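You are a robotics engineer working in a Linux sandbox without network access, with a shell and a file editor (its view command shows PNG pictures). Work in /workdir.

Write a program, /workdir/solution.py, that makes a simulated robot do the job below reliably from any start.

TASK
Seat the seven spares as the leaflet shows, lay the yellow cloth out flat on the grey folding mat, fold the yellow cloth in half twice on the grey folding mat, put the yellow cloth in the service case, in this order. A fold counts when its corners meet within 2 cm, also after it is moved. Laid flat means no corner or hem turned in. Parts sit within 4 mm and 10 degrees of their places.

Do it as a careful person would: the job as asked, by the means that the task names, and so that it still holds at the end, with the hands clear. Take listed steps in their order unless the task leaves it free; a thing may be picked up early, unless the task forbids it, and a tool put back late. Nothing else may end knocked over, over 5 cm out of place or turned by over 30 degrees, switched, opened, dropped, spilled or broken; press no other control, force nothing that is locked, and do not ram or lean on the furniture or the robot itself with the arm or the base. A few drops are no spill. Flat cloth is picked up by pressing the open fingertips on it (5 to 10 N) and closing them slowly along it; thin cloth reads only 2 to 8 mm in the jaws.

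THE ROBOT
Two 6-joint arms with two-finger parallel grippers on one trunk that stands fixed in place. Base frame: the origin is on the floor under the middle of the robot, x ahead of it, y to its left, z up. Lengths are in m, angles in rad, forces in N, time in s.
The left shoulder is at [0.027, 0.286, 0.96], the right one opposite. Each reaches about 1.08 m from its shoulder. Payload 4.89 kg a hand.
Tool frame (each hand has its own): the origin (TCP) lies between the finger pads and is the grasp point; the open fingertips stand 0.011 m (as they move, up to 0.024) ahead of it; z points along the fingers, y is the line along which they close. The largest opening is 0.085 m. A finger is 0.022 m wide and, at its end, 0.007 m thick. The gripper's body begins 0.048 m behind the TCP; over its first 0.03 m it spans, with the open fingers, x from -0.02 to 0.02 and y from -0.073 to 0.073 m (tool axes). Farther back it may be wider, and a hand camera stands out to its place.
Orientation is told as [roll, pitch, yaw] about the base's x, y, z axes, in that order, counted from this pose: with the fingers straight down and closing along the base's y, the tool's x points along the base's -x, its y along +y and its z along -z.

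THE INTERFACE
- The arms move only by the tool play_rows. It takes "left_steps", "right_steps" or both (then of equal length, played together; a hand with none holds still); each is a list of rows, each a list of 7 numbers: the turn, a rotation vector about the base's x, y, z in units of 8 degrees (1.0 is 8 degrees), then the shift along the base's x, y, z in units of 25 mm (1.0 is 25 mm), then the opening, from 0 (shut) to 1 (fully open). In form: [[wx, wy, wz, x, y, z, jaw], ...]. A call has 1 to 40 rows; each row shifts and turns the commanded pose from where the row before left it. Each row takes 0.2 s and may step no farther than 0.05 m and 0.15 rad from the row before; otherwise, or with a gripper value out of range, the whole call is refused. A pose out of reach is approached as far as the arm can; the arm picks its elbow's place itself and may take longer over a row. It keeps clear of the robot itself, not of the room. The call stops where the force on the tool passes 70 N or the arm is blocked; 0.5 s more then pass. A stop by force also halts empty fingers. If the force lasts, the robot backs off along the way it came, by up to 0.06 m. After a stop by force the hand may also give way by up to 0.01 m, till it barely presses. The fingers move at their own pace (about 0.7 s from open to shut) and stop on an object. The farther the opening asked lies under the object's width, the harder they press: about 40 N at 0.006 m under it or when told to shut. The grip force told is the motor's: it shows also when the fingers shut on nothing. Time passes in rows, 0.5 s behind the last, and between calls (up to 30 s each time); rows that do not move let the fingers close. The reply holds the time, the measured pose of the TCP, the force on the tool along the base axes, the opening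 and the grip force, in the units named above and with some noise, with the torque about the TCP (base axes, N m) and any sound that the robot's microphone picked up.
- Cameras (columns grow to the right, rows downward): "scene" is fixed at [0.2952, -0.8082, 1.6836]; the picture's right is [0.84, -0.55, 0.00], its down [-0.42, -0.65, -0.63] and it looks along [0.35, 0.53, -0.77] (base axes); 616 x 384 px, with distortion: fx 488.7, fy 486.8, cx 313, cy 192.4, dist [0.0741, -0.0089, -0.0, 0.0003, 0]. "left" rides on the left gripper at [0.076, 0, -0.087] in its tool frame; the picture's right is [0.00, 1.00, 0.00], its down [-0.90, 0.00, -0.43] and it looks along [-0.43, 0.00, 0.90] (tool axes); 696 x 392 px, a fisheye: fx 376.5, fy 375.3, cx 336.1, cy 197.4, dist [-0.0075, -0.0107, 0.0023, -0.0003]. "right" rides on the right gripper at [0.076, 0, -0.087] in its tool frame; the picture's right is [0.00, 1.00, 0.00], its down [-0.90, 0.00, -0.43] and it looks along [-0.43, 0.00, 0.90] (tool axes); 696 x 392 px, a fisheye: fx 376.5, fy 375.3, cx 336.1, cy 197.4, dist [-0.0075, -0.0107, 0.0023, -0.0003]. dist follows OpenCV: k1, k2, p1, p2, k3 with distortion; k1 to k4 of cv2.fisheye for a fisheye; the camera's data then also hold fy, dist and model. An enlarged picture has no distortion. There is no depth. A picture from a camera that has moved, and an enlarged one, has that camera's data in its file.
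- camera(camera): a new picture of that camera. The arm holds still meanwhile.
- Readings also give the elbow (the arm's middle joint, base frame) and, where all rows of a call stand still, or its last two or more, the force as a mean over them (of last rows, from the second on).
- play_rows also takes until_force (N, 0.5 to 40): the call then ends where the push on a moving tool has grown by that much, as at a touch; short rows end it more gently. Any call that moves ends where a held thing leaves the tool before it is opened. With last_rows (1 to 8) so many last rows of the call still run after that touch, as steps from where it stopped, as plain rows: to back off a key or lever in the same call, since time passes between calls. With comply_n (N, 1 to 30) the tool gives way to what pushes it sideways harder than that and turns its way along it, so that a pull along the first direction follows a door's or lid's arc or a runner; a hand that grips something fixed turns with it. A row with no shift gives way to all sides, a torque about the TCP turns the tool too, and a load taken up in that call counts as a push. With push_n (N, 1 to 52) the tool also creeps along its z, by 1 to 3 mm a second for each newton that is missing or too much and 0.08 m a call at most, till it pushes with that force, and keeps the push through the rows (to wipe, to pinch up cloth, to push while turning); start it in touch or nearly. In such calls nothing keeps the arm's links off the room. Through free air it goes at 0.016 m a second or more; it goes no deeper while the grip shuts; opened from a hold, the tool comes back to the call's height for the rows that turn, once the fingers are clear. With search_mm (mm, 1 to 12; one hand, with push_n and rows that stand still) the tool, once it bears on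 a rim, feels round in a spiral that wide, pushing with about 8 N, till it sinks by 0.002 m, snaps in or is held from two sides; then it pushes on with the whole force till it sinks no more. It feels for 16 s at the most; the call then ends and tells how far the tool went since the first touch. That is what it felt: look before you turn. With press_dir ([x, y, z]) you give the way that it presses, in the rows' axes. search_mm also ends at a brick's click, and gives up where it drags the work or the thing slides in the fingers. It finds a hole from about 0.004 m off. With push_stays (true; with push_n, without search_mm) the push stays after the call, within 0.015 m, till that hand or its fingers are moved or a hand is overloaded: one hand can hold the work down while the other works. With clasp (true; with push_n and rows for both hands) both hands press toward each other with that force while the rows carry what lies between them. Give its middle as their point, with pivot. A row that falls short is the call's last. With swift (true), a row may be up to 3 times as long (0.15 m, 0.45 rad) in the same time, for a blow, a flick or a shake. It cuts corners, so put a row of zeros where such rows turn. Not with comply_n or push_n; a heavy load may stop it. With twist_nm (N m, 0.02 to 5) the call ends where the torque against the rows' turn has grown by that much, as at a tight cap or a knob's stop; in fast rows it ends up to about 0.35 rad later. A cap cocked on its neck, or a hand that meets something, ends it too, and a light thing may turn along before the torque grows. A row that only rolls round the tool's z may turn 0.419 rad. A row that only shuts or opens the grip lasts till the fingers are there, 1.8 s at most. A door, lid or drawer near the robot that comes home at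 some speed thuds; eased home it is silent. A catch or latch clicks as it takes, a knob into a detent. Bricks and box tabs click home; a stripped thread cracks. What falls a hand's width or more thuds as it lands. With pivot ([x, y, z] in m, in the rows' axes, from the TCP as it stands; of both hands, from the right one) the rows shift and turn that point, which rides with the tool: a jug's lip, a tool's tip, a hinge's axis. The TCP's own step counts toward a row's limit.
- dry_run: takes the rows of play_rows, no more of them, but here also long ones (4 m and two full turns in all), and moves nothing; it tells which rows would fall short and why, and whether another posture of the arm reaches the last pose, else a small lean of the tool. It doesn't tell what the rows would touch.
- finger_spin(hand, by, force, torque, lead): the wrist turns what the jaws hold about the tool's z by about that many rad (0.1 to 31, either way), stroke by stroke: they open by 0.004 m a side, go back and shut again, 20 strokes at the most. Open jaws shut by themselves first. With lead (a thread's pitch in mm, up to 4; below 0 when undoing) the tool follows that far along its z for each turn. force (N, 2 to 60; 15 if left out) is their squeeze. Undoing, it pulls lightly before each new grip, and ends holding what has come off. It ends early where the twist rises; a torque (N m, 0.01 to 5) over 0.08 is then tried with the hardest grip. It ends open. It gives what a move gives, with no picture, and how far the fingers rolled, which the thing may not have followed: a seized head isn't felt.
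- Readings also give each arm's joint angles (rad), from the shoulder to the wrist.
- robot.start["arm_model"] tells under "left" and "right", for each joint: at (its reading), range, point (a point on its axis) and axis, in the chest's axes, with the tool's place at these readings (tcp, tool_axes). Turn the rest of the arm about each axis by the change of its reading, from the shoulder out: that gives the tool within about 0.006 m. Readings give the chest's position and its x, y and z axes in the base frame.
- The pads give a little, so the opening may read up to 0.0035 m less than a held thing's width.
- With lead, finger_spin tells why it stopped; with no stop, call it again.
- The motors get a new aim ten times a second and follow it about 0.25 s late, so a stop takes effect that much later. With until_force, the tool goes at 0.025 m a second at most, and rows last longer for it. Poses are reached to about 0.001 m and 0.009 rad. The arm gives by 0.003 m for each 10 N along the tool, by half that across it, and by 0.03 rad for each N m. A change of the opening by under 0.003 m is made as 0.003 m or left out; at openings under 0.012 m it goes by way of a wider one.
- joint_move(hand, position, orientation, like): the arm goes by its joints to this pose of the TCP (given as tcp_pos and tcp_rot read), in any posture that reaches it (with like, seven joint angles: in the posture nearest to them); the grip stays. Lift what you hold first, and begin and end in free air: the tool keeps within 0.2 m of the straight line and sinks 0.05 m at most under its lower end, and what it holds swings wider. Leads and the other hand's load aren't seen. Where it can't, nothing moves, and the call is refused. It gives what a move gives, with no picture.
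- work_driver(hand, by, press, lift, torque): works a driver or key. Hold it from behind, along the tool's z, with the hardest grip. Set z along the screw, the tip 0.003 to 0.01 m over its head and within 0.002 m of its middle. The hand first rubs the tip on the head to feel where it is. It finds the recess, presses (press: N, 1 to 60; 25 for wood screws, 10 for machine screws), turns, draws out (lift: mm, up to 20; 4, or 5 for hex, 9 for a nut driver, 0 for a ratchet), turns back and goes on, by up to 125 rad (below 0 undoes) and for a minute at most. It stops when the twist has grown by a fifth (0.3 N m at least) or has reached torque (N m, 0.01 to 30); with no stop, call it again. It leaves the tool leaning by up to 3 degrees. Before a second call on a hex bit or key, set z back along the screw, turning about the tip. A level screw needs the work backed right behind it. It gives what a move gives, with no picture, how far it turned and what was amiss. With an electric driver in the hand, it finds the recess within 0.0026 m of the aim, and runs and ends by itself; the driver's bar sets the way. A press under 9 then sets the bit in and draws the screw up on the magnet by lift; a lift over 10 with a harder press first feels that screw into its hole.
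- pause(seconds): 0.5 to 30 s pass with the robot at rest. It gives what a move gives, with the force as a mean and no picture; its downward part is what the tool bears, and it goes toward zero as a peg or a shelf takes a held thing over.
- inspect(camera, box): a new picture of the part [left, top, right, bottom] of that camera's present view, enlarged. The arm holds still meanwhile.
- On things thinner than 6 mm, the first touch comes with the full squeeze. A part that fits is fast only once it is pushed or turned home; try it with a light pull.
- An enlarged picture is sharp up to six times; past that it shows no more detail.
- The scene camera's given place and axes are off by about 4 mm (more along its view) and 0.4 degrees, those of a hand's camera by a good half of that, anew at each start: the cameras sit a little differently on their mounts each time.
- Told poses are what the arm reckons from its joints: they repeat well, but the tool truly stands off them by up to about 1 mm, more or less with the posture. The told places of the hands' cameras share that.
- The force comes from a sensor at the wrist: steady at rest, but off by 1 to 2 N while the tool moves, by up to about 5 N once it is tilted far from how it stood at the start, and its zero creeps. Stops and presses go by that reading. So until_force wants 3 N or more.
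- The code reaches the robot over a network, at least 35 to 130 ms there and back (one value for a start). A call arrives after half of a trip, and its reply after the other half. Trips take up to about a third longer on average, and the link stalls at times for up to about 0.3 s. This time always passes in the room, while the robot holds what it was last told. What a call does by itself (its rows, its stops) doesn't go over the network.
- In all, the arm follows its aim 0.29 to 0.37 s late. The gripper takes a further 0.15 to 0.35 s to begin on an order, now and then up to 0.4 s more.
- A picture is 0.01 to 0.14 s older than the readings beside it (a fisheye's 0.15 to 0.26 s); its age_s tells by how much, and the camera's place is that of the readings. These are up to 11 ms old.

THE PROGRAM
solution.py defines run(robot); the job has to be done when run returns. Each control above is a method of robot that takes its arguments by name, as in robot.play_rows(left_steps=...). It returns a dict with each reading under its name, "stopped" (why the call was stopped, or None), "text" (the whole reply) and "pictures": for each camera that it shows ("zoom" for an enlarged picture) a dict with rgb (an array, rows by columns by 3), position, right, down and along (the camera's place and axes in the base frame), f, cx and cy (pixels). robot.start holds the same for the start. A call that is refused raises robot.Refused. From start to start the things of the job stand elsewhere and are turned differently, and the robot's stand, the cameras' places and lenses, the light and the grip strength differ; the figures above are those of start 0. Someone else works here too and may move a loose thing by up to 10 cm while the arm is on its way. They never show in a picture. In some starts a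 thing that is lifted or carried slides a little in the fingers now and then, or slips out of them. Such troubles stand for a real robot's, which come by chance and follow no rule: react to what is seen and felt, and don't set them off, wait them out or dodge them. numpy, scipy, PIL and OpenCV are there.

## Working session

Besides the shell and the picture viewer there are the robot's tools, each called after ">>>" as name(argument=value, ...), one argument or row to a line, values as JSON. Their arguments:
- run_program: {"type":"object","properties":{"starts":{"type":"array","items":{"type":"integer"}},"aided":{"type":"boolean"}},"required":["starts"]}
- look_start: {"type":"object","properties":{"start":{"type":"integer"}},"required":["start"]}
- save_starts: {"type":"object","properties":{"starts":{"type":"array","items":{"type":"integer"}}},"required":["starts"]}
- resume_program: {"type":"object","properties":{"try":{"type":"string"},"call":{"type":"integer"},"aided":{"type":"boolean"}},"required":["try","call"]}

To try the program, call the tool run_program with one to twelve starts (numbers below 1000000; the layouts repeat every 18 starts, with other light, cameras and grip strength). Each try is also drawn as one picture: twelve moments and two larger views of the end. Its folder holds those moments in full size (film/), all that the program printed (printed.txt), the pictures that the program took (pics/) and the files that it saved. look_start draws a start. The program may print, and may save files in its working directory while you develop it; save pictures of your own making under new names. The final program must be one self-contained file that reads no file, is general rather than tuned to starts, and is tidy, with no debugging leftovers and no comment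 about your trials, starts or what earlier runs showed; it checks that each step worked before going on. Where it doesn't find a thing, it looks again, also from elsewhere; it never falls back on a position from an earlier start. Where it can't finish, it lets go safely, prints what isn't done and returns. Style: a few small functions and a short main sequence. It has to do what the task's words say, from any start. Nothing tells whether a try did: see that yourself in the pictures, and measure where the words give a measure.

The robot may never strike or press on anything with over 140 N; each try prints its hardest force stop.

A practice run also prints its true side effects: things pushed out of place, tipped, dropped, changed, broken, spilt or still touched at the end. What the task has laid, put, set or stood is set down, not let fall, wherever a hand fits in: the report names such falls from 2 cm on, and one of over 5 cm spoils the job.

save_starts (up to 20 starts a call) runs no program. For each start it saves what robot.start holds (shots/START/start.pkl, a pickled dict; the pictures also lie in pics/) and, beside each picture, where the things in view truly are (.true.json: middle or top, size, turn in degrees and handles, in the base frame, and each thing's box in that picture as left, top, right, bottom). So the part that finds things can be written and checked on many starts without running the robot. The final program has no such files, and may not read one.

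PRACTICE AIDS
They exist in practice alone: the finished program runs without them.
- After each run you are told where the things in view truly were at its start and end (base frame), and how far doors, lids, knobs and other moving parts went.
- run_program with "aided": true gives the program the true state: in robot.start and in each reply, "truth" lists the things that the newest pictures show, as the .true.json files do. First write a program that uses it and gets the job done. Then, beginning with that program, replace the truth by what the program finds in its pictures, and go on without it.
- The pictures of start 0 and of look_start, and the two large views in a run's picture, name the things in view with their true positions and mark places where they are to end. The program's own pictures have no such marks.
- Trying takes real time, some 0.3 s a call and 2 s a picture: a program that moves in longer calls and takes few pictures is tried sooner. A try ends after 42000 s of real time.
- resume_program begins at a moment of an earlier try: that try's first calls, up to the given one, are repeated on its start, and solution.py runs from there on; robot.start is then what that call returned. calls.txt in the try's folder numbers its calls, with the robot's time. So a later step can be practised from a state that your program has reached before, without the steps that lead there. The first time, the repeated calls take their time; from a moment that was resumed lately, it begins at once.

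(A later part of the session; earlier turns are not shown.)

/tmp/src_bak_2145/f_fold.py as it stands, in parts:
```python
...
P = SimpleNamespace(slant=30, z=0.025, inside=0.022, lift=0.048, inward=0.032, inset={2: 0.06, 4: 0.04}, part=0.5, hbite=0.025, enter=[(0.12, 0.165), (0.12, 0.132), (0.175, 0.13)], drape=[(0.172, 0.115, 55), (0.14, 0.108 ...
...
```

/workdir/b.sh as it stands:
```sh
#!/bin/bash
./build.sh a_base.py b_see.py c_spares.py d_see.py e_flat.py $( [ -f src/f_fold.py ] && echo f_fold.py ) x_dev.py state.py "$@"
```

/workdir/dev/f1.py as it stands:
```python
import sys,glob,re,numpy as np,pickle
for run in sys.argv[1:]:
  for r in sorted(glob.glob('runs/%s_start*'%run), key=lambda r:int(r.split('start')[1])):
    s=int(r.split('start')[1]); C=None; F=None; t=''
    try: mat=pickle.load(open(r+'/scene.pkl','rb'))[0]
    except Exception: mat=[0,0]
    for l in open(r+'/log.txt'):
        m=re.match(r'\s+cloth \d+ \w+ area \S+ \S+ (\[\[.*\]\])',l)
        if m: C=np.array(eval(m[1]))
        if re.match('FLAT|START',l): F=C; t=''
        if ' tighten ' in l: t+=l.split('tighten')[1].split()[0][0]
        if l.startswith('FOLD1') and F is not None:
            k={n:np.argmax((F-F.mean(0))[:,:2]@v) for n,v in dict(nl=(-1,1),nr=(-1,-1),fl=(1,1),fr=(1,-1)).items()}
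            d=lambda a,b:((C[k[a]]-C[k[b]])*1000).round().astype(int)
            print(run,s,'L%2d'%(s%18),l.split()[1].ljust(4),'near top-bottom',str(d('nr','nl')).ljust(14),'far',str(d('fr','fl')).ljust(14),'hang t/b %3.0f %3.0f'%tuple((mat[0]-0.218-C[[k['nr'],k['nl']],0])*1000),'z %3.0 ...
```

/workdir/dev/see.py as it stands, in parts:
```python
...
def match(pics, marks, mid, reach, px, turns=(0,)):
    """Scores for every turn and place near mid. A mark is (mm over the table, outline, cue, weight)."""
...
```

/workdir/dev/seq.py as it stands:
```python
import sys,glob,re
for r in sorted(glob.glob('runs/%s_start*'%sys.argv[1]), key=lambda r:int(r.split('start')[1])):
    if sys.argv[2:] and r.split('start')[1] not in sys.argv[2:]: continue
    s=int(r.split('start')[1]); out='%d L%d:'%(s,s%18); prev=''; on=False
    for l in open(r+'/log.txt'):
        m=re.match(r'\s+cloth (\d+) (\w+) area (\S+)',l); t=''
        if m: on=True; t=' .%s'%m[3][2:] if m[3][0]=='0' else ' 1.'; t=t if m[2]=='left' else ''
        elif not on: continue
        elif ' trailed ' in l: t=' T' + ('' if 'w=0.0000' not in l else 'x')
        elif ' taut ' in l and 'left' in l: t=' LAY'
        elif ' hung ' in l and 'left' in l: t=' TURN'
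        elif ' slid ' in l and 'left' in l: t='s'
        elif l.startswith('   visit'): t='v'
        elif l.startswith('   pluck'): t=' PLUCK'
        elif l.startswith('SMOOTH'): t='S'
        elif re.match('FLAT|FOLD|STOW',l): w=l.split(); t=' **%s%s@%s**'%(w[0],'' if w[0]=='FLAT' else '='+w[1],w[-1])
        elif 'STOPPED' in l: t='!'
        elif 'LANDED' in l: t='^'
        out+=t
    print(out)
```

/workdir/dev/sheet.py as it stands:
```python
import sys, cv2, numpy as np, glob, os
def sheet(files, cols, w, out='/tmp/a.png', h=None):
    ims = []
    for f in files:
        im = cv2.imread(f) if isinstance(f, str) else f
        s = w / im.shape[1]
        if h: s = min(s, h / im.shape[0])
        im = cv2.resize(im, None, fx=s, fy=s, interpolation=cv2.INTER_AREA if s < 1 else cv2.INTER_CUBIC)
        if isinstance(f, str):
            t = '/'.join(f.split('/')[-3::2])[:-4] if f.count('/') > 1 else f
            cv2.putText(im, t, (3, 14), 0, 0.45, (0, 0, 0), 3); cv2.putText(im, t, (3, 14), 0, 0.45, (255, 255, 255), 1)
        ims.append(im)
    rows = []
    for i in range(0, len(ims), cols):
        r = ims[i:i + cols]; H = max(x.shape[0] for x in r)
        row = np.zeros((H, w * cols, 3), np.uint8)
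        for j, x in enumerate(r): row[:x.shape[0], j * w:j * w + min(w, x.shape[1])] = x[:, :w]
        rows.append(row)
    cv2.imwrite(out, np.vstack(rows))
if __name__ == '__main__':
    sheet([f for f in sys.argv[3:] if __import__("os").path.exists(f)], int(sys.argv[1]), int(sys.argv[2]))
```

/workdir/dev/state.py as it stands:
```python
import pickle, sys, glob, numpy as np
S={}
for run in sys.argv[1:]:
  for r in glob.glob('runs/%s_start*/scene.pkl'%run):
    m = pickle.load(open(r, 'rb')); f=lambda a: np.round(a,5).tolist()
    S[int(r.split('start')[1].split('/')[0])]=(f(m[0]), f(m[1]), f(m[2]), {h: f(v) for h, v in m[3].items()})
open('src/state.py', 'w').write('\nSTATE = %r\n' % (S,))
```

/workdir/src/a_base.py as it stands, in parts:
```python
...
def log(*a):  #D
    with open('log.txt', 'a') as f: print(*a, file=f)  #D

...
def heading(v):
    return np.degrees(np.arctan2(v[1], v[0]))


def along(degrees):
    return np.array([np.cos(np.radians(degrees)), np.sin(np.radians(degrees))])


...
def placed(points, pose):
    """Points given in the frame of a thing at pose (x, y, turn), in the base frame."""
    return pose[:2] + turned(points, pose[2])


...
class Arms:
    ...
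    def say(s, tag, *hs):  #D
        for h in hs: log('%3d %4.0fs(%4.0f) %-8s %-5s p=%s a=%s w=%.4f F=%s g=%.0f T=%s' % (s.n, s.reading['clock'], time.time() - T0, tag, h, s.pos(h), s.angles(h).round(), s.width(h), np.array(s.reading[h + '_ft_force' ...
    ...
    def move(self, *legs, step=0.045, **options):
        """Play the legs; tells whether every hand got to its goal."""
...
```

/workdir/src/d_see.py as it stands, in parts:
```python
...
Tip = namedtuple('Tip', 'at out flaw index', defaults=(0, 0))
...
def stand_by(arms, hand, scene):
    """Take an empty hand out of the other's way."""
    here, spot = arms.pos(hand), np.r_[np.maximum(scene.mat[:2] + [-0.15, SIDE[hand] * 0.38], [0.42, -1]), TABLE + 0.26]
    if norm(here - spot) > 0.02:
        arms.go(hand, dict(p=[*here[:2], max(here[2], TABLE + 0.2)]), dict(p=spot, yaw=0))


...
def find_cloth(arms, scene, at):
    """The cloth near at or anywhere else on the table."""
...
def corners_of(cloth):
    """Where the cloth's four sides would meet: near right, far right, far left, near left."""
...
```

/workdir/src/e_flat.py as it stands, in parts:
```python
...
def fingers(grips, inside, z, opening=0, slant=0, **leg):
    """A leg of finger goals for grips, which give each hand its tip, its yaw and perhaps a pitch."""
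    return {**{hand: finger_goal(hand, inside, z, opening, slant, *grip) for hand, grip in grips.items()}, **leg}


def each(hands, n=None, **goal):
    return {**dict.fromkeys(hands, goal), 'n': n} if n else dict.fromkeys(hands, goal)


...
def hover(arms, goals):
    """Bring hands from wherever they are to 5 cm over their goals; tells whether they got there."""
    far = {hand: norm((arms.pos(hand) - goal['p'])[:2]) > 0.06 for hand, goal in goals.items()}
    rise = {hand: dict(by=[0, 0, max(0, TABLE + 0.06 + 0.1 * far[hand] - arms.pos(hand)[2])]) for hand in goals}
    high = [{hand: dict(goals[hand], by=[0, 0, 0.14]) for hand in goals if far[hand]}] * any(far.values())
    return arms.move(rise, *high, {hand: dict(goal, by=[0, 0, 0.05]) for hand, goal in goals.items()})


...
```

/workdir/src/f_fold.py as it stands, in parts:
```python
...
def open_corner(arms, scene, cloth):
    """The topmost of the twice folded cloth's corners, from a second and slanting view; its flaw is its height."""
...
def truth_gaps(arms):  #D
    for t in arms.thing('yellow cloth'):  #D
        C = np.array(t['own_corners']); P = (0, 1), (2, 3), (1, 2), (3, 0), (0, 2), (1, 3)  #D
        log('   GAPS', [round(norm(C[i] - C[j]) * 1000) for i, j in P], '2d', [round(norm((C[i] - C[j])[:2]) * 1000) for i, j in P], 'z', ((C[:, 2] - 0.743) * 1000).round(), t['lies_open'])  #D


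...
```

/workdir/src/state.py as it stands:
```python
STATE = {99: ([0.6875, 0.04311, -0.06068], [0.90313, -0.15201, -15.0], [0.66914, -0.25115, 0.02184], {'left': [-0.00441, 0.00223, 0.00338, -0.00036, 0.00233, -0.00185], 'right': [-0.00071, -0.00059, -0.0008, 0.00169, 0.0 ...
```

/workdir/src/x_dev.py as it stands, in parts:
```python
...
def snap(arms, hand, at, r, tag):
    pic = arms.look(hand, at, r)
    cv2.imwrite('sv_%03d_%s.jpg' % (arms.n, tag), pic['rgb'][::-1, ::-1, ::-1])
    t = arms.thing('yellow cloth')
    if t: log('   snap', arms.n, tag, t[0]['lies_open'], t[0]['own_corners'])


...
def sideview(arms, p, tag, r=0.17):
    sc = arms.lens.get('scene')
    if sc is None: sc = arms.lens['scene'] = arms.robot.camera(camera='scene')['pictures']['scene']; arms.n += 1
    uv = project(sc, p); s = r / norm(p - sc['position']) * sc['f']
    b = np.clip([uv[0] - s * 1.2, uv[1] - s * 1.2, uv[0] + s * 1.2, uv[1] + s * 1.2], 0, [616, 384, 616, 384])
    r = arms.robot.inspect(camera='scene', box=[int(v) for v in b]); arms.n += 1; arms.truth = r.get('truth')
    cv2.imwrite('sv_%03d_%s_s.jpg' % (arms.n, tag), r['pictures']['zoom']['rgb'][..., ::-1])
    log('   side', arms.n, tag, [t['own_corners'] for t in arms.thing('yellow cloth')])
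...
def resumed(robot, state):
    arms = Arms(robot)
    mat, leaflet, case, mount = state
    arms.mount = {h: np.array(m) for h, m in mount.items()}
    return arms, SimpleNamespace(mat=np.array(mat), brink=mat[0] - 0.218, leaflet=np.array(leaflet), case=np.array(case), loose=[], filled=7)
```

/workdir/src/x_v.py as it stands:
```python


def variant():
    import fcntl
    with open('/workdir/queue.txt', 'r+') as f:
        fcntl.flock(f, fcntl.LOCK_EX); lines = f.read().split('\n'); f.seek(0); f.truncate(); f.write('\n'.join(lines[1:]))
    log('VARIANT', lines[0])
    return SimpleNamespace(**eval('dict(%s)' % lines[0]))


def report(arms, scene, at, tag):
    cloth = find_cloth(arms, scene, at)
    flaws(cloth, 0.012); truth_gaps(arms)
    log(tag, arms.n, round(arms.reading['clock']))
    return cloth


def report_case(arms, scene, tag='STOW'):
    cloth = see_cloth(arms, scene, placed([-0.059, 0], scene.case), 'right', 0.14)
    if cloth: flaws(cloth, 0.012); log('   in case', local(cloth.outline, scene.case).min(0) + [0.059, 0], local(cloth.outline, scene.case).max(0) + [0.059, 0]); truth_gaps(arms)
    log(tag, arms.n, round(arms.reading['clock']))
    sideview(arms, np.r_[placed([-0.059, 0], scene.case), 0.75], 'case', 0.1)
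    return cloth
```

>>> run_program(
  starts=[125,161,145,147,160,152,144,148,149,151,157,158],
  aided=true,
)

```text
start 125: the program ran to its end; ended at 818 s after 393 calls; force stops 0; side effects: none; picture: runs/144_start125/film.png
truly, at the start (base frame, m): oil bottle middle [0.477, -0.294, 0.782], turned -4.0 degrees; grease pot middle [0.381, -0.353, 0.762], turned -58.0 degrees; filter cartridge middle [0.485, -0.496, 0.764], turned 82.0 degrees; spare relay middle [0.562, -0.474, 0.762], turned 3.0 degrees; shock absorber middle [0.65, -0.379, 0.77], turned -166.0 degrees; suction cup middle [0.568, -0.39, 0.761], turned 111.0 degrees; suction cup middle [0.623, -0.282, 0.761], turned -71.0 degrees; yellow cloth middle [0.442, 0.478, 0.756], its own corners [[0.406, 0.552, 0.741], [0.406, 0.464, 0.743], [0.455, 0.348, 0.741], [0.505, 0.466, 0.747]], 23% lying open; grey folding mat top [0.488, 0.143, 0.742], turned -90.0 degrees; case top [0.411, -0.15, 0.744], turned -90.0 degrees; leaflet middle [0.81, -0.159, 0.873], turned -91.0 degrees; service case middle [0.47, -0.15, 0.752], turned -90.0 degrees
truly, at the end (base frame, m): oil bottle middle [0.477, -0.294, 0.782], turned -4.0 degrees; grease pot middle [0.381, -0.353, 0.762], turned -58.0 degrees; filter cartridge middle [0.485, -0.496, 0.764], turned 82.0 degrees; spare relay middle [0.562, -0.474, 0.762], turned 3.0 degrees; shock absorber middle [0.65, -0.379, 0.77], turned -166.0 degrees; suction cup middle [0.568, -0.39, 0.761], turned 111.0 degrees; suction cup middle [0.623, -0.282, 0.761], turned -71.0 degrees; yellow cloth middle [0.498, 0.142, 0.744], its own corners [[0.619, 0.277, 0.756], [0.629, 0.012, 0.749], [0.366, 0.015, 0.756], [0.365, 0.277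, 0.743]], 96% lying open; grey folding mat top [0.488, 0.143, 0.742], turned -90.0 degrees; case top [0.411, -0.15, 0.744], turned -90.0 degrees; service case middle [0.47, -0.15, 0.752], turned -90.0 degrees; leaflet middle [0.81, -0.159, 0.873], turned -91.0 degrees
not done: the cloth could not be laid flat

start 161: the program ran to its end; ended at 782 s after 362 calls; force stops 0; side effects: none; picture: runs/144_start161/film.png
truly, at the start (base frame, m): oil bottle middle [0.477, -0.294, 0.782], turned -4.0 degrees; grease pot middle [0.381, -0.353, 0.762], turned -58.0 degrees; filter cartridge middle [0.485, -0.496, 0.764], turned 82.0 degrees; spare relay middle [0.562, -0.474, 0.762], turned 3.0 degrees; shock absorber middle [0.65, -0.379, 0.77], turned -166.0 degrees; suction cup middle [0.568, -0.39, 0.761], turned 111.0 degrees; suction cup middle [0.623, -0.282, 0.761], turned -71.0 degrees; yellow cloth middle [0.442, 0.478, 0.756], its own corners [[0.406, 0.552, 0.741], [0.406, 0.464, 0.743], [0.455, 0.348, 0.741], [0.505, 0.466, 0.747]], 23% lying open; grey folding mat top [0.488, 0.143, 0.742], turned -90.0 degrees; case top [0.411, -0.15, 0.744], turned -90.0 degrees; service case middle [0.47, -0.15, 0.752], turned -90.0 degrees; leaflet middle [0.81, -0.159, 0.873], turned -91.0 degrees
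truly, at the end (base frame, m): oil bottle middle [0.477, -0.294, 0.782], turned -4.0 degrees; grease pot middle [0.381, -0.353, 0.762], turned -58.0 degrees; filter cartridge middle [0.485, -0.496, 0.764], turned 82.0 degrees; spare relay middle [0.562, -0.474, 0.762], turned 3.0 degrees; shock absorber middle [0.65, -0.379, 0.77], turned -166.0 degrees; suction cup middle [0.568, -0.39, 0.761], turned 111.0 degrees; suction cup middle [0.623, -0.282, 0.761], turned -71.0 degrees; yellow cloth middle [0.4, 0.056, 0.744], its own corners [[0.538, -0.006, 0.747], [0.266, 0.0, 0.739], [0.263, -0.001, 0.742], [0.533, -0.009, 0.754]], 51% lying open; grey folding mat top [0.488, 0.143, 0.742], turned -90.0 degrees; case top [0.411, -0.15, 0.744], turned -90.0 degrees; service case middle [0.47, -0.15, 0.752], turned -90.0 degrees; leaflet middle [0.81, -0.159, 0.873], turned -91.0 degrees
not done: the cloth could not be laid flat

start 145: the program ran to its end; ended at 515 s after 263 calls; force stops 0; side effects: none; picture: runs/144_start145/film.png
truly, at the start (base frame, m): oil bottle middle [0.94, -0.318, 0.782], turned -106.0 degrees; grease pot middle [0.653, -0.298, 0.762], turned 153.0 degrees; filter cartridge middle [0.619, -0.382, 0.764], turned -80.0 degrees; spare relay middle [0.674, -0.489, 0.762], turned -115.0 degrees; shock absorber middle [0.721, -0.434, 0.77], turned 25.0 degrees; suction cup middle [0.855, -0.425, 0.761], turned -136.0 degrees; suction cup middle [0.769, -0.311, 0.761], turned -42.0 degrees; yellow cloth middle [0.759, 0.424, 0.756], its own corners [[0.757, 0.506, 0.741], [0.727, 0.438, 0.742], [0.779, 0.29, 0.743], [0.815, 0.422, 0.741]], 22% lying open; grey folding mat top [0.788, 0.143, 0.742], turned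 -90.0 degrees; case top [0.711, -0.15, 0.744], turned -90.0 degrees; service case middle [0.77, -0.15, 0.752], turned -90.0 degrees
truly, at the end (base frame, m): oil bottle middle [0.94, -0.318, 0.782], turned -106.0 degrees; grease pot middle [0.653, -0.298, 0.762], turned 153.0 degrees; filter cartridge middle [0.619, -0.382, 0.764], turned -80.0 degrees; spare relay middle [0.674, -0.489, 0.762], turned -115.0 degrees; shock absorber middle [0.721, -0.434, 0.77], turned 25.0 degrees; suction cup middle [0.855, -0.425, 0.761], turned -136.0 degrees; suction cup middle [0.769, -0.311, 0.761], turned -42.0 degrees; yellow cloth middle [0.711, -0.154, 0.75], its own corners [[0.771, -0.221, 0.745], [0.775, -0.221, 0.753], [0.773, -0.218, 0.766], [0.767, -0.219, 0.745]], 25% lying open; grey folding mat top [0.788, 0.143, 0.742], turned -90.0 degrees; case top [0.711, -0.15, 0.744], turned -90.0 degrees; service case middle [0.77, -0.15, 0.752], turned -90.0 degrees; yellow plug middle [0.762, 0.814, 0.747], turned -90.0 degrees; leaflet middle [1.109, -0.19, 0.873], turned -98.0 degrees

start 147: the program ran to its end; ended at 473 s after 229 calls; force stops 0; side effects: none; picture: runs/144_start147/film.png
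truly, at the start (base frame, m): oil bottle middle [0.897, -0.367, 0.782], turned -72.0 degrees; grease pot middle [0.801, -0.446, 0.762], turned -34.0 degrees; filter cartridge middle [0.823, -0.366, 0.764], turned 146.0 degrees; spare relay middle [0.675, -0.389, 0.762], turned -39.0 degrees; shock absorber middle [0.879, -0.519, 0.77], turned 53.0 degrees; suction cup middle [0.674, -0.519, 0.761], turned -158.0 degrees; suction cup middle [0.975, -0.364, 0.761], turned 104.0 degrees; yellow cloth middle [0.827, 0.386, 0.758], its own corners [[0.811, 0.461, 0.741], [0.803, 0.382, 0.743], [0.812, 0.254, 0.743], [0.818, 0.41, 0.8]], 20% lying open; grey folding mat top [0.788, 0.093, 0.742], turned -90.0 degrees; case top [0.711, -0.2, 0.744], turned -90.0 degrees; service case middle [0.77, -0.2, 0.752], turned -90.0 degrees
truly, at the end (base frame, m): oil bottle middle [0.897, -0.367, 0.782], turned -72.0 degrees; grease pot middle [0.801, -0.446, 0.762], turned -34.0 degrees; filter cartridge middle [0.823, -0.366, 0.764], turned 146.0 degrees; spare relay middle [0.675, -0.389, 0.762], turned -39.0 degrees; shock absorber middle [0.879, -0.519, 0.77], turned 53.0 degrees; suction cup middle [0.674, -0.519, 0.761], turned -158.0 degrees; suction cup middle [0.975, -0.364, 0.761], turned 104.0 degrees; yellow cloth middle [0.714, -0.202, 0.75], its own corners [[0.767, -0.269, 0.745], [0.768, -0.272, 0.766], [0.769, -0.273, 0.759], [0.766, -0.271, 0.748]], 25% lying open; grey folding mat top [0.788, 0.093, 0.742], turned -90.0 degrees; case top [0.711, -0.2, 0.744], turned -90.0 degrees; service case middle [0.77, -0.2, 0.752], turned -90.0 degrees; yellow plug middle [0.762, 0.764, 0.747], turned -90.0 degrees

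start 160: the program ran to its end; ended at 563 s after 283 calls; force stops 0; side effects: none; picture: runs/144_start160/film.png
truly, at the start (base frame, m): oil bottle middle [0.754, -0.432, 0.782], turned -143.0 degrees; grease pot middle [0.824, -0.38, 0.762], turned 177.0 degrees; filter cartridge middle [0.637, -0.333, 0.764], turned -78.0 degrees; spare relay middle [0.693, -0.33, 0.762], turned -74.0 degrees; shock absorber middle [0.846, -0.465, 0.77], turned -45.0 degrees; suction cup middle [0.656, -0.427, 0.761], turned 129.0 degrees; suction cup middle [0.949, -0.363, 0.761], turned 12.0 degrees; yellow cloth middle [0.826, 0.31, 0.759], its own corners [[0.852, 0.401, 0.741], [0.829, 0.318, 0.741], [0.781, 0.179, 0.743], [0.742, 0.338, 0.741]], 28% lying open; grey folding mat top [0.788, 0.093, 0.742], turned -90.0 degrees; case top [0.711, -0.2, 0.744], turned -90.0 degrees; service case middle [0.77, -0.2, 0.752], turned -90.0 degrees
truly, at the end (base frame, m): oil bottle middle [0.754, -0.432, 0.782], turned -143.0 degrees; grease pot middle [0.824, -0.38, 0.762], turned 177.0 degrees; filter cartridge middle [0.637, -0.333, 0.764], turned -78.0 degrees; spare relay middle [0.693, -0.33, 0.762], turned -74.0 degrees; shock absorber middle [0.846, -0.465, 0.77], turned -45.0 degrees; suction cup middle [0.656, -0.427, 0.761], turned 129.0 degrees; suction cup middle [0.949, -0.363, 0.761], turned 12.0 degrees; yellow cloth middle [0.713, -0.2, 0.75], its own corners [[0.773, -0.269, 0.752], [0.768, -0.268, 0.755], [0.769, -0.268, 0.745], [0.765, -0.268, 0.746]], 25% lying open; grey folding mat top [0.788, 0.093, 0.742], turned -90.0 degrees; case top [0.711, -0.2, 0.744], turned -90.0 degrees; service case middle [0.77, -0.2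, 0.752], turned -90.0 degrees; yellow plug middle [0.762, 0.764, 0.747], turned -90.0 degrees; leaflet middle [1.102, -0.087, 0.873], turned -98.0 degrees

start 152: the program ran to its end; ended at 492 s after 253 calls; force stops 0; side effects: none; picture: runs/144_start152/film.png
truly, at the start (base frame, m): oil bottle middle [0.915, -0.437, 0.782], turned -35.0 degrees; grease pot middle [0.866, -0.615, 0.762], turned 156.0 degrees; filter cartridge middle [0.664, -0.47, 0.764], turned -76.0 degrees; spare relay middle [0.787, -0.508, 0.762], turned 1.0 degrees; shock absorber middle [0.716, -0.5, 0.77], turned 161.0 degrees; suction cup middle [0.672, -0.546, 0.761], turned 86.0 degrees; suction cup middle [0.764, -0.58, 0.761], turned 141.0 degrees; yellow cloth middle [0.816, 0.244, 0.756], its own corners [[0.833, 0.31, 0.741], [0.793, 0.242, 0.742], [0.776, 0.12, 0.749], [0.844, 0.247, 0.774]], 20% lying open; grey folding mat top [0.788, -0.007, 0.742], turned -90.0 degrees; case top [0.711, -0.3, 0.744], turned -90.0 degrees; service case middle [0.77, -0.3, 0.752], turned -90.0 degrees
truly, at the end (base frame, m): oil bottle middle [0.915, -0.437, 0.782], turned -35.0 degrees; grease pot middle [0.866, -0.615, 0.762], turned 156.0 degrees; filter cartridge middle [0.664, -0.47, 0.764], turned -76.0 degrees; spare relay middle [0.787, -0.508, 0.762], turned 1.0 degrees; shock absorber middle [0.716, -0.5, 0.77], turned 161.0 degrees; suction cup middle [0.672, -0.546, 0.761], turned 86.0 degrees; suction cup middle [0.764, -0.58, 0.761], turned 141.0 degrees; yellow cloth middle [0.711, -0.302, 0.749], its own corners [[0.77, -0.366, 0.746], [0.77, -0.365, 0.749], [0.773, -0.369, 0.753], [0.762, -0.372, 0.761]], 26% lying open; grey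 folding mat top [0.788, -0.007, 0.742], turned -90.0 degrees; case top [0.711, -0.3, 0.744], turned -90.0 degrees; service case middle [0.77, -0.3, 0.752], turned -90.0 degrees; yellow plug middle [0.762, 0.664, 0.747], turned -90.0 degrees; leaflet middle [1.098, -0.283, 0.873], turned -93.0 degrees

start 144: the program ran to its end; ended at 774 s after 417 calls; force stops 0; side effects: none; picture: runs/144_start144/film.png
truly, at the start (base frame, m): oil bottle middle [0.934, -0.503, 0.782], turned -118.0 degrees; grease pot middle [0.675, -0.454, 0.762], turned -106.0 degrees; filter cartridge middle [0.686, -0.575, 0.764], turned 101.0 degrees; spare relay middle [0.744, -0.593, 0.762], turned -172.0 degrees; shock absorber middle [0.751, -0.52, 0.77], turned -180.0 degrees; suction cup middle [0.637, -0.559, 0.761], turned 163.0 degrees; suction cup middle [0.776, -0.453, 0.761], turned 144.0 degrees; yellow cloth middle [0.683, 0.315, 0.757], its own corners [[0.713, 0.378, 0.741], [0.668, 0.319, 0.741], [0.639, 0.185, 0.741], [0.685, 0.328, 0.776]], 21% lying open; grey folding mat top [0.688, -0.007, 0.742], turned -90.0 degrees; case top [0.611, -0.3, 0.744], turned -90.0 degrees; service case middle [0.67, -0.3, 0.752], turned -90.0 degrees
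truly, at the end (base frame, m): oil bottle middle [0.934, -0.503, 0.782], turned -118.0 degrees; grease pot middle [0.675, -0.454, 0.762], turned -106.0 degrees; filter cartridge middle [0.686, -0.575, 0.764], turned 101.0 degrees; spare relay middle [0.744, -0.593, 0.762], turned -172.0 degrees; shock absorber middle [0.751, -0.52, 0.77], turned -180.0 degrees; suction cup middle [0.637, -0.559, 0.761], turned 163.0 degrees; suction cup middle [0.776, -0.453, 0.761], turned 144.0 degrees; yellow cloth middle [0.748, -0.037, 0.747], its own corners [[0.694, -0.203, 0.75], [0.736, -0.088, 0.751], [0.797, 0.114, 0.743], [0.614, 0.001, 0.754]], 68% lying open; grey folding mat top [0.688, -0.007, 0.742], turned -90.0 degrees; case top [0.611, -0.3, 0.744], turned -90.0 degrees; service case middle [0.67, -0.3, 0.752], turned -90.0 degrees; leaflet middle [1.011, -0.241, 0.873], turned -93.0 degrees
not done: the cloth could not be laid flat

start 148: the program ran to its end; ended at 702 s after 322 calls; force stops 0; side effects: none; picture: runs/144_start148/film.png
truly, at the start (base frame, m): oil bottle middle [0.587, -0.482, 0.782], turned -54.0 degrees; grease pot middle [0.892, -0.469, 0.762], turned 78.0 degrees; filter cartridge middle [0.785, -0.481, 0.764], turned -173.0 degrees; spare relay middle [0.793, -0.647, 0.762], turned -53.0 degrees; shock absorber middle [0.735, -0.557, 0.77], turned -1.0 degrees; suction cup middle [0.668, -0.473, 0.761], turned 156.0 degrees; suction cup middle [0.657, -0.666, 0.761], turned 96.0 degrees; yellow cloth middle [0.782, 0.294, 0.756], its own corners [[0.778, 0.376, 0.741], [0.751, 0.291, 0.742], [0.762, 0.162, 0.743], [0.717, 0.314, 0.746]], 24% lying open; grey folding mat top [0.738, -0.007, 0.742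], turned -90.0 degrees; case top [0.661, -0.3, 0.744], turned -90.0 degrees; service case middle [0.72, -0.3, 0.752], turned -90.0 degrees
truly, at the end (base frame, m): oil bottle middle [0.587, -0.482, 0.782], turned -54.0 degrees; grease pot middle [0.892, -0.469, 0.762], turned 78.0 degrees; filter cartridge middle [0.785, -0.481, 0.764], turned -173.0 degrees; spare relay middle [0.793, -0.647, 0.762], turned -53.0 degrees; shock absorber middle [0.735, -0.557, 0.77], turned -1.0 degrees; suction cup middle [0.668, -0.473, 0.761], turned 156.0 degrees; suction cup middle [0.657, -0.666, 0.761], turned 96.0 degrees; yellow cloth middle [0.659, -0.3, 0.75], its own corners [[0.718, -0.368, 0.755], [0.716, -0.365, 0.745], [0.715, -0.367, 0.746], [0.72, -0.366, 0.746]], 26% lying open; grey folding mat top [0.738, -0.007, 0.742], turned -90.0 degrees; case top [0.661, -0.3, 0.744], turned -90.0 degrees; service case middle [0.72, -0.3, 0.752], turned -90.0 degrees; yellow plug middle [0.712, 0.664, 0.747], turned -90.0 degrees; leaflet middle [1.071, -0.298, 0.873], turned -80.0 degrees

start 149: the program ran to its end; ended at 603 s after 296 calls; force stops 0; side effects: none; picture: runs/144_start149/film.png
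truly, at the start (base frame, m): oil bottle middle [0.745, -0.353, 0.782], turned -79.0 degrees; grease pot middle [0.556, -0.467, 0.762], turned -44.0 degrees; filter cartridge middle [0.623, -0.359, 0.764], turned -164.0 degrees; spare relay middle [0.72, -0.419, 0.762], turned -159.0 degrees; shock absorber middle [0.656, -0.448, 0.77], turned -2.0 degrees; suction cup middle [0.812, -0.382, 0.761], turned -62.0 degrees; suction cup middle [0.687, -0.347, 0.761], turned 118.0 degrees; yellow cloth middle [0.692, 0.316, 0.759], its own corners [[0.726, 0.387, 0.741], [0.675, 0.313, 0.742], [0.617, 0.207, 0.743], [0.639, 0.377, 0.745]], 27% lying open; grey folding mat top [0.688, 0.093, 0.742], turned -90.0 degrees; case top [0.611, -0.2, 0.744], turned -90.0 degrees; service case middle [0.67, -0.2, 0.752], turned -90.0 degrees
truly, at the end (base frame, m): oil bottle middle [0.745, -0.353, 0.782], turned -79.0 degrees; grease pot middle [0.556, -0.467, 0.762], turned -44.0 degrees; filter cartridge middle [0.623, -0.359, 0.764], turned -164.0 degrees; spare relay middle [0.72, -0.419, 0.762], turned -159.0 degrees; shock absorber middle [0.656, -0.448, 0.77], turned -2.0 degrees; suction cup middle [0.812, -0.382, 0.761], turned -62.0 degrees; suction cup middle [0.687, -0.347, 0.761], turned 118.0 degrees; yellow cloth middle [0.61, -0.213, 0.75], its own corners [[0.671, -0.276, 0.749], [0.67, -0.281, 0.747], [0.673, -0.275, 0.745], [0.653, -0.258, 0.775]], 25% lying open; grey folding mat top [0.688, 0.093, 0.742], turned -90.0 degrees; case top [0.611, -0.2, 0.744], turned -90.0 degrees; service case middle [0.67, -0.2, 0.752], turned -90.0 degrees; leaflet middle [0.985, -0.148, 0.873], turned -90.0 degrees; yellow plug middle [0.662, 0.764, 0.747], turned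 -90.0 degrees

start 151: the program ran to its end; ended at 535 s after 237 calls; force stops 0; side effects: none; picture: runs/144_start151/film.png
truly, at the start (base frame, m): oil bottle middle [0.706, -0.586, 0.782], turned 12.0 degrees; grease pot middle [0.834, -0.428, 0.762], turned 146.0 degrees; filter cartridge middle [0.678, -0.408, 0.764], turned -180.0 degrees; spare relay middle [0.714, -0.457, 0.762], turned 127.0 degrees; shock absorber middle [0.579, -0.393, 0.77], turned -14.0 degrees; suction cup middle [0.63, -0.455, 0.761], turned 70.0 degrees; suction cup middle [0.784, -0.562, 0.761], turned -161.0 degrees; yellow cloth middle [0.682, 0.306, 0.756], its own corners [[0.669, 0.399, 0.741], [0.664, 0.311, 0.741], [0.666, 0.165, 0.743], [0.779, 0.339, 0.741]], 31% lying open; grey folding mat top [0.738, 0.043, 0.742], turned -90.0 degrees; case top [0.661, -0.25, 0.744], turned -90.0 degrees; service case middle [0.72, -0.25, 0.752], turned -90.0 degrees
truly, at the end (base frame, m): oil bottle middle [0.706, -0.586, 0.782], turned 12.0 degrees; grease pot middle [0.834, -0.428, 0.762], turned 146.0 degrees; filter cartridge middle [0.678, -0.408, 0.764], turned -180.0 degrees; spare relay middle [0.714, -0.457, 0.762], turned 127.0 degrees; shock absorber middle [0.579, -0.393, 0.77], turned -14.0 degrees; suction cup middle [0.63, -0.455, 0.761], turned 70.0 degrees; suction cup middle [0.784, -0.562, 0.761], turned -161.0 degrees; yellow cloth middle [0.661, -0.249, 0.751], its own corners [[0.714, -0.321, 0.753], [0.718, -0.316, 0.751], [0.714, -0.308, 0.745], [0.709, -0.32, 0.756]], 25% lying open; grey folding mat top [0.738, 0.043, 0.742], turned -90.0 degrees; case top [0.661, -0.25, 0.744], turned -90.0 degrees; service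 case middle [0.72, -0.25, 0.752], turned -90.0 degrees; yellow plug middle [0.712, 0.714, 0.747], turned -90.0 degrees; leaflet middle [1.076, -0.16, 0.873], turned -85.0 degrees

start 157: the program ran to its end; ended at 566 s after 267 calls; force stops 0; side effects: none; picture: runs/144_start157/film.png
truly, at the start (base frame, m): oil bottle middle [0.629, -0.302, 0.782], turned 110.0 degrees; grease pot middle [0.757, -0.445, 0.762], turned -88.0 degrees; filter cartridge middle [0.938, -0.156, 0.764], turned -130.0 degrees; spare relay middle [0.847, -0.306, 0.762], turned -53.0 degrees; shock absorber middle [0.693, -0.402, 0.77], turned -120.0 degrees; suction cup middle [0.921, -0.241, 0.761], turned -131.0 degrees; suction cup middle [0.77, -0.298, 0.761], turned 11.0 degrees; yellow cloth middle [0.667, 0.476, 0.757], its own corners [[0.698, 0.539, 0.741], [0.663, 0.471, 0.741], [0.618, 0.352, 0.748], [0.591, 0.523, 0.741]], 27% lying open; grey folding mat top [0.738, 0.193, 0.742], turned -90.0 degrees; case top [0.661, -0.1, 0.744], turned -90.0 degrees; service case middle [0.72, -0.1, 0.752], turned -90.0 degrees
truly, at the end (base frame, m): oil bottle middle [0.629, -0.302, 0.782], turned 110.0 degrees; grease pot middle [0.757, -0.445, 0.762], turned -88.0 degrees; filter cartridge middle [0.938, -0.156, 0.764], turned -130.0 degrees; spare relay middle [0.847, -0.306, 0.762], turned -53.0 degrees; shock absorber middle [0.693, -0.402, 0.77], turned -120.0 degrees; suction cup middle [0.921, -0.241, 0.761], turned -131.0 degrees; suction cup middle [0.77, -0.298, 0.761], turned 11.0 degrees; yellow cloth middle [0.664, -0.103, 0.75], its own corners [[0.724, -0.167, 0.745], [0.718, -0.172, 0.745], [0.723, -0.174, 0.746], [0.716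, -0.171, 0.756]], 25% lying open; grey folding mat top [0.738, 0.193, 0.742], turned -90.0 degrees; case top [0.661, -0.1, 0.744], turned -90.0 degrees; service case middle [0.72, -0.1, 0.752], turned -90.0 degrees; yellow plug middle [0.712, 0.864, 0.747], turned -90.0 degrees; leaflet middle [1.079, -0.041, 0.873], turned -88.0 degrees

start 158: the program ran to its end; ended at 857 s after 429 calls; force stops 0; side effects: none; picture: runs/144_start158/film.png
truly, at the start (base frame, m): oil bottle middle [0.74, -0.381, 0.782], turned -55.0 degrees; grease pot middle [0.772, -0.297, 0.762], turned 154.0 degrees; filter cartridge middle [0.901, -0.245, 0.764], turned 14.0 degrees; spare relay middle [0.696, -0.284, 0.762], turned 16.0 degrees; shock absorber middle [0.582, -0.279, 0.77], turned -59.0 degrees; suction cup middle [0.528, -0.294, 0.761], turned 20.0 degrees; suction cup middle [0.531, -0.45, 0.761], turned 20.0 degrees; yellow cloth middle [0.675, 0.438, 0.757], its own corners [[0.701, 0.497, 0.741], [0.661, 0.436, 0.742], [0.589, 0.335, 0.743], [0.711, 0.442, 0.769]], 20% lying open; grey folding mat top [0.688, 0.193, 0.742], turned -90.0 degrees; case top [0.611, -0.1, 0.744], turned -90.0 degrees; service case middle [0.67, -0.1, 0.752], turned -90.0 degrees
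truly, at the end (base frame, m): oil bottle middle [0.74, -0.381, 0.782], turned -55.0 degrees; grease pot middle [0.772, -0.297, 0.762], turned 154.0 degrees; filter cartridge middle [0.901, -0.245, 0.764], turned 14.0 degrees; spare relay middle [0.696, -0.284, 0.762], turned 16.0 degrees; shock absorber middle [0.582, -0.279, 0.77], turned -59.0 degrees; suction cup middle [0.528, -0.294, 0.761], turned 20.0 degrees; suction cup middle [0.531, -0.45, 0.761], turned 20.0 degrees; yellow cloth middle [0.667, 0.108, 0.748], its own corners [[0.737, 0.049, 0.763], [0.723, 0.046, 0.755], [0.729, 0.043, 0.743], [0.724, 0.042, 0.746]], 25% lying open; grey folding mat top [0.688, 0.193, 0.742], turned -90.0 degrees; case top [0.611, -0.1, 0.744], turned -90.0 degrees; service case middle [0.67, -0.1, 0.752], turned -90.0 degrees; yellow plug middle [0.662, 0.864, 0.747], turned -90.0 degrees; leaflet middle [1.043, -0.052, 0.873], turned -88.0 degrees
not done: the cloth could not be laid flat
```

```bash
cd /workdir; python3 dev/seq.py 144; python3 dev/f1.py 144; cat > dev/last.py <<'E'
import sys,glob,re
for run in sys.argv[1:]:
  for r in sorted(glob.glob('runs/%s_start*'%run), key=lambda r:int(r.split('start')[1])):
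    s=int(r.split('start')[1]); out=''; stage=None
    for l in open(r+'/log.txt'):
        m=re.match(r'\s*(\d+)\s+\d+s\(\s*\d+\) (faces\d+|pinch)\s+(\w+).* w=(\S+) .*g=(\d+)',l)
        if m: out+=' %s:%.1f'%(m[2],float(m[4])*1000)
        elif 'SHAPE' in l: out+=re.sub(' +',' ',l.rstrip()).replace('SHAPE','')
        elif 'OPEN CORNER' in l: out+=' OC='+l.split()[-1]
        elif re.match('FLAT|FOLD|STOW',l): stage=l.strip()
        elif 'GAPS' in l and stage:
            g=eval(l[l.find('['):l.find(']')+1]); g2=eval(l[l.find('2d')+3:l.find(' z ')])
            if stage[:5] in ('FOLD2','STOW '): print(s,'L%d'%(s%18),stage,(max(g),max(g2)),re.sub(' +',' ',l[l.find(' z '):].rstrip()),'|',out)
            out=''; stage=None
E
python3 dev/last.py 144; grep -l Traceback runs/144_*/log.txt
```

```text
125 L17: .21 T LAY .41 T LAY .71^ .71^ .71 LAY .67 LAY 1. LAY .99vvv 1.v 1.S LAY 1.vvvv 1.vvvv 1.v!v!v 1.S LAY .99vvvv 1.v! 1.S LAY
144 L0: .16 .16 T .32! T .26 T .10 .10 T .49 T LAY .70 LAY .69 LAY .47 T .26 .25 .29 T .23 .29 T .32 T LAY .59 LAY .58 LAY
145 L1: .20 T .32 T .37 T LAY .65 LAY .87s TURN 1.Ss TURN 1.v 1.v 1.S **FLAT@400** .52 **FOLD1=1@434** .26 **FOLD2=2@481** **STOW=3@515**
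147 L3: .19 T .36 T LAY .97s TURN 1.v! 1.vv 1.Ss TURN 1.S **FLAT@348** .51 **FOLD1=1@391** .26 **FOLD2=2@438** **STOW=3@473**
148 L4: .24 T .39 T .36 T .42 T LAY .68 LAY .98s TURN 1.Sss TURN 1.v 1.vv 1.Ss TURN 1.S **FLAT@566** .52 **FOLD1=1@611** .26 **FOLD2=2@662** **STOW=3@701**
149 L5: .28 T LAY .95s TURN 1.v! 1.v 1.vv 1.Sss TURN .99vv 1.Ss TURN 1.vv 1.v 1.S **FLAT@462**! .52 **FOLD1=1@504** .26 **FOLD2=2@567** **STOW=3@602**
151 L7: .30 T LAY .75s TURN .97vvv .99vv 1.v 1.Ss TURN 1.v 1.S **FLAT@394** .52 **FOLD1=1@444** .26 **FOLD2=2@494** **STOW=3@534**
152 L8: .20 T .40 T LAY .57 LAY .82s TURN 1.v 1.v 1.Sss TURN 1.S **FLAT@374** .52 **FOLD1=1@410** .27 **FOLD2=2@457** **STOW=3@492**
157 L13: .27 T LAY .59 LAY .92s TURN 1.v .99Ss TURN .99v!vv .95v .95Ss TURN 1.S **FLAT@433**! .51 **FOLD1=1@477** .27 **FOLD2=2@530** **STOW=3@566**
158 L14: .19 T .45 T .30 T .34 T .36 T LAY .68s .64 LAY .76 LAY 1.s TURN 1.v 1.v 1.Sss TURN 1.vv 1.vv 1.v 1.Ss! TURN 1.v 1.v 1.v 1.S **FLAT@764** .51 **FOLD1=1@805** .27 **FOLD2=None@857**
160 L16: .30 T .33 T .40 T LAY .73ss TURN .98vv! .98v .99Sss TURN 1.v 1.v 1.S **FLAT@447** .52 **FOLD1=1@481** .25 **FOLD2=2@528** **STOW=3@563**
161 L17: .22 T .38 T LAY .60^ .60 LAY .61 LAY .96 LAY .97vvvvvv .99v!v 1.S LAY .88vvvvv .92v 1.vv 1.S LAY .97vvv .99v!v 1.S **FLAT@743** .52 **FOLD1=None@781**
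144 145 L 1 1    near top-bottom [-1 -1  4]     far [ 3 -2  8]     hang t/b  18  17 z  -5  -9 tight     flat z [0 4 1 8]
144 147 L 3 1    near top-bottom [ 0 -1  2]     far [-3  1  2]     hang t/b  13  13 z  -9 -11 tight r   flat z [0 0 3 1]
144 148 L 4 1    near top-bottom [1 3 5]        far [-2 -5  4]     hang t/b  15  16 z   8   3 tight r   flat z [5 5 0 0]
144 149 L 5 1    near top-bottom [ -6 -24   8]  far [ -3 -16   4]  hang t/b  13   7 z   2  -6 tight     flat z [7 6 0 5]
144 151 L 7 1    near top-bottom [-1 -2  1]     far [-6 -1  7]     hang t/b  14  13 z  -5  -6 tight     flat z [0 7 0 0]
144 152 L 8 1    near top-bottom [-5  0  1]     far [-5  1  1]     hang t/b  20  15 z  -2  -3 tight     flat z [1 0 0 0]
144 157 L13 1    near top-bottom [-7 -3  5]     far [-4 -3  1]     hang t/b  18  11 z  -6 -11 tight     flat z [0 0 4 4]
144 158 L14 1    near top-bottom [ 1 -1  2]     far [0 1 3]        hang t/b  12  13 z  -8 -10 tight r   flat z [0 3 2 0]
144 160 L16 1    near top-bottom [-3 -1  1]     far [-4 -1  1]     hang t/b  18  15 z  -4  -5 tight     flat z [0 0 8 0]
144 161 L17 None near top-bottom [-3 -1  3]     far [-5 -3  7]     hang t/b   7   4 z  -1  -4 tight     flat z [0 6 3 4]
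145 L1 FOLD2 2 243 481 (16, 8)  z [ 1. 5. 16. 0.] 0.26 |  faces60:2.5 faces60:2.5  [-1.5 1.4 -1.5 1. ] fill 0.995 tips [0.5 0.5 1.3 0.6] seams 0 OC=16
145 L1 STOW 3 262 515 (22, 8)  z [ 2. 10. 23. 2.] 0.25 |  pinch:9.1  [ 0.8 -3.4 0.9 0.4] fill 0.997 tips [0.6 0.7 0.6 0.8] seams 0 OC=21
147 L3 FOLD2 2 209 438 (11, 2)  z [ 0. 11. 9. 2.] 0.25 |  faces60:2.7 faces60:2.4  [-0.1 -0.7 -2.6 0.3] fill 0.990 tips [0.7 0.6 0.7 0.6] seams 0 OC=13
147 L3 STOW 3 228 473 (21, 4)  z [ 2. 23. 16. 5.] 0.25 |  pinch:8.4  [ 3.1 -4.7 -2.1 -3.4] fill 0.984 tips [0.5 0.3 0.5 0.6] seams 0 OC=23
148 L4 FOLD2 2 302 662 (9, 4)  z [8. 0. 3. 4.] 0.26 |  faces60:2.7 faces60:2.4  [-6.2 -1.4 0.3 1.5] fill 0.981 tips [0.7 0.8 0.5 0.9] seams 0 OC=5
148 L4 STOW 3 321 701 (11, 5)  z [12. 2. 3. 3.] 0.26 |  pinch:7.2  [-2. -4.2 2.7 0.8] fill 0.993 tips [0.5 0.8 0.6 0.7] seams 4 OC=11
149 L5 FOLD2 2 276 567 (38, 31)  z [ 6. 5. 0. 26.] 0.27 |  faces45:2.4 faces45:1.6  [-0.4 -4.9 -1.1 1.6] fill 0.977 tips [0.7 0.8 0.4 0.9] seams 1488 OC=8
149 L5 STOW 3 295 602 (40, 29)  z [ 6. 4. 2. 32.] 0.25 |  pinch:7.2  [ 1.5 -6.5 3. -0.8] fill 0.989 tips [0.8 0.9 0.6 0.8] seams 648 OC=15
151 L7 FOLD2 2 217 494 (17, 16)  z [7. 8. 1. 7.] 0.27 |  faces60:2.3 faces60:2.3  [-1.7 7.1 -2.1 -0.9] fill 1.007 tips [0.9 1.8 0.4 0.8] seams 486 OC=6
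151 L7 STOW 3 236 534 (17, 13)  z [10. 8. 2. 13.] 0.25 |  pinch:6.4  [ -3.5 -11.5 0.2 -3. ] fill 0.948 tips [0.7 1.4 0.4 0.4] seams 491 OC=12
152 L8 FOLD2 2 233 457 (13, 11)  z [0. 2. 8. 9.] 0.27 |  faces60:2.4 faces60:2.4  [ 5.6 4.2 -2. -0.8] fill 1.023 tips [0.5 0.9 1. 0.5] seams 106 OC=7
152 L8 STOW 3 252 492 (18, 11)  z [ 3. 6. 10. 18.] 0.26 |  pinch:7.6  [ 2.6 -5.1 -0.8 -3.3] fill 0.981 tips [0.5 3.1 2.5 0.4 0.5] seams 87 OC=11
157 L13 FOLD2 2 247 530 (13, 10)  z [ 0. 1. 3. 10.] 0.26 |  faces60:2.7 faces60:2.3  [ 1.7 1.1 1.2 -0.4] fill 1.010 tips [0.9 0.5 0.7 0.5] seams 6 OC=4
157 L13 STOW 3 266 566 (14, 9)  z [ 2. 2. 3. 13.] 0.25 |  pinch:7.2  [ 0.5 -4.7 4.1 -1.8] fill 0.995 tips [0.8 1. 0.6 0.5] seams 31 OC=-3
158 L14 FOLD2 None 428 857 (23, 15)  z [20. 12. 0. 3.] 0.25 |  faces45:2.9 faces45:2.3  [ 6.6 -2.6 -1.1 3.2] fill 1.018 tips [0.6 1.2 0.4 0.6] seams 1656 OC=20
160 L16 FOLD2 2 263 528 (8, 6)  z [6. 8. 0. 1.] 0.25 |  faces60:2.4 faces60:2.4  [-7.9 0.6 -8.6 1.3] fill 0.957 tips [1. 0.5 1.1 0.9] seams 112 OC=6
160 L16 STOW 3 282 563 (10, 8)  z [ 9. 12. 2. 3.] 0.25 |  pinch:6.8  [-12. -5. -2.3 -0.9] fill 0.940 tips [0.9 0.6 0.5 0.7] seams 124 OC=8
```

```bash
cd /workdir; cat >> src/x_s.py <<'E'


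def press_corner(arms, scene, cloth):
    tip = open_corner(arms, scene, cloth)
    log('   tip', tip, corners_of(cloth)[1])
    out = along(heading(tip.out) + P.turn)
    grip = {'right': (Tip(tip.at, out), heading(out) + 90)}

    def at(more, z, opening=P.open, **leg):
        return fingers(grip, P.inside + more, z + P.pile, opening, P.slant, **leg)

    if hover(arms, at(0.02, 0)):
        arms.move(at(0.02, 0.02, n=2), at(0.016, 0.012, n=2), at(0.002, 0.005, n=4), at(0, 0.002, n=1))
        arms.move(each(grip, 4), push_n=P.push_n); arms.say('pressed', 'right'); snap(arms, 'right', np.r_[tip.at, 0.75], 0.05, 'on'); truth_gaps(arms)
        arms.move(each(grip, 2), at(P.push, 0.002, P.open - P.push, n=4), each(grip, 4), push_n=P.push_n)
        arms.say('arched', 'right'); snap(arms, 'right', np.r_[tip.at, 0.75], 0.05, 'arch'); truth_gaps(arms)
        arms.move(each(grip, 3, by=[0, 0, 0.05]))
E
cat > src/m_h3.py <<'E'


def run(robot):
    try:
        vars(P).update(vars(variant()))
        globals()['SNAP'] = P.snap
        arms, scene = resumed(robot, STATE[P.s])
        stand_by(arms, 'left', scene)
        cloth = find_cloth(arms, scene, placed([-0.059, 0], scene.case)); truth_gaps(arms)
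        press_corner(arms, scene, cloth)
        cloth = find_cloth(arms, scene, placed([-0.059, 0], scene.case)); truth_gaps(arms)
        open_corner(arms, scene, cloth)
        sideview(arms, np.r_[placed([-0.03, -0.04], scene.case), 0.75], 'case', 0.07)
    except Exception:
        import traceback; log(traceback.format_exc()); print('BUG')
E
python3 dev/state.py 107 128 133 144; ./b.sh x_v.py x_s.py m_h3.py; grep -n "STOW" -B12 runs/144_start147/log.txt | cut -c1-200; tail -8 runs/144_start147/calls.txt
cat > queue.txt <<'E'
s=147, snap=1, turn=0, open=0.03, inside=0.003, pile=0.004, slant=0, push=0.012, push_n=5
E
python3 dev/sheet.py 4 450 $(ls runs/144_start{145,147,149,152}/sv_*_f[012]_s.jpg | sort -t_ -k4,4 )
```

```text
1792 solution.py
100-   OPEN CORNER 13
101-FOLD2 2 209 438
102-   GAPS [11, 7, 3, 2, 9, 9] 2d [0, 2, 2, 0, 2, 0] z [ 0. 11.  9.  2.] 0.25
103-   side 210 f1 [[[0.831, -0.048, 0.743], [0.831, -0.048, 0.754], [0.833, -0.047, 0.752], [0.831, -0.048, 0.745]]]
104-   case 0.63 [ 0.7706 -0.2014 -0.0078]
105-   edge right [0.8]
106-219  454s( 854) shut     right p=[ 0.7731 -0.0199  0.7692] a=[ 2. -0. 13.] w=0.0100 F=[-0.6 -5.1  5.8] g=22 T=[ 0.07 -0.06 -0.02]
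107-220  455s( 861) pinch    right p=[ 0.7714 -0.0182  0.777 ] a=[ 2. -0. 13.] w=0.0084 F=[-0.3  0.2  1.5] g=18 T=[ 0.13 -0.04 -0.04]
108-221  460s( 887) stowed   right p=[ 0.7177 -0.2345  0.8001] a=[ 0.  0. -0.] w=0.0081 F=[-0.3 -0.3 -0.1] g=16 T=[ 0.05 -0.03  0.01]
109-   cloth 225 right area 0.26 0.25 [[0.767, -0.269, 0.745], [0.768, -0.272, 0.766], [0.769, -0.273, 0.759], [0.766, -0.271, 0.748]]
110-   SHAPE [ 3.1 -4.7 -2.1 -3.4] fill 0.984 tips [0.5 0.3 0.5 0.6] seams 0
111-   OPEN CORNER 23
112:STOW 3 228 473
222 465.2 s play_rows
223 467.6 s play_rows
224 468.7 s pause
225 468.8 s inspect
226 471.8 s play_rows
227 472.9 s pause
228 472.9 s inspect
229 473.1 s inspect
```

>>> resume_program(
  try="144_start147",
  call=224,
  aided=true,
)

```text
start 147: the program ran to its end; ended at 497 s after 25 calls; force stops 0; side effects: none; picture: runs/145_start147/film.png
truly, at the start (base frame, m): oil bottle middle [0.897, -0.367, 0.782], turned -72.0 degrees; grease pot middle [0.801, -0.446, 0.762], turned -34.0 degrees; filter cartridge middle [0.823, -0.366, 0.764], turned 146.0 degrees; spare relay middle [0.675, -0.389, 0.762], turned -39.0 degrees; shock absorber middle [0.879, -0.519, 0.77], turned 53.0 degrees; suction cup middle [0.674, -0.519, 0.761], turned -158.0 degrees; suction cup middle [0.975, -0.364, 0.761], turned 104.0 degrees; yellow cloth middle [0.827, 0.386, 0.758], its own corners [[0.811, 0.461, 0.741], [0.803, 0.382, 0.743], [0.812, 0.254, 0.743], [0.818, 0.41, 0.8]], 20% lying open; grey folding mat top [0.788, 0.093, 0.742], turned -90.0 degrees; case top [0.711, -0.2, 0.744], turned -90.0 degrees; service case middle [0.77, -0.2, 0.752], turned -90.0 degrees
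truly, at the end (base frame, m): oil bottle middle [0.897, -0.367, 0.782], turned -72.0 degrees; grease pot middle [0.801, -0.446, 0.762], turned -34.0 degrees; filter cartridge middle [0.823, -0.366, 0.764], turned 146.0 degrees; spare relay middle [0.675, -0.389, 0.762], turned -39.0 degrees; shock absorber middle [0.879, -0.519, 0.77], turned 53.0 degrees; suction cup middle [0.674, -0.519, 0.761], turned -158.0 degrees; suction cup middle [0.975, -0.364, 0.761], turned 104.0 degrees; yellow cloth middle [0.717, -0.214, 0.749], its own corners [[0.767, -0.275, 0.745], [0.775, -0.278, 0.751], [0.774, -0.276, 0.747], [0.771, -0.277, 0.746]], 26% lying open; grey folding mat top [0.788, 0.093, 0.742], turned -90.0 degrees; case top [0.711, -0.2, 0.744], turned -90.0 degrees; service case middle [0.77, -0.2, 0.752], turned -90.0 degrees; yellow plug middle [0.762, 0.764, 0.747], turned -90.0 degrees
```

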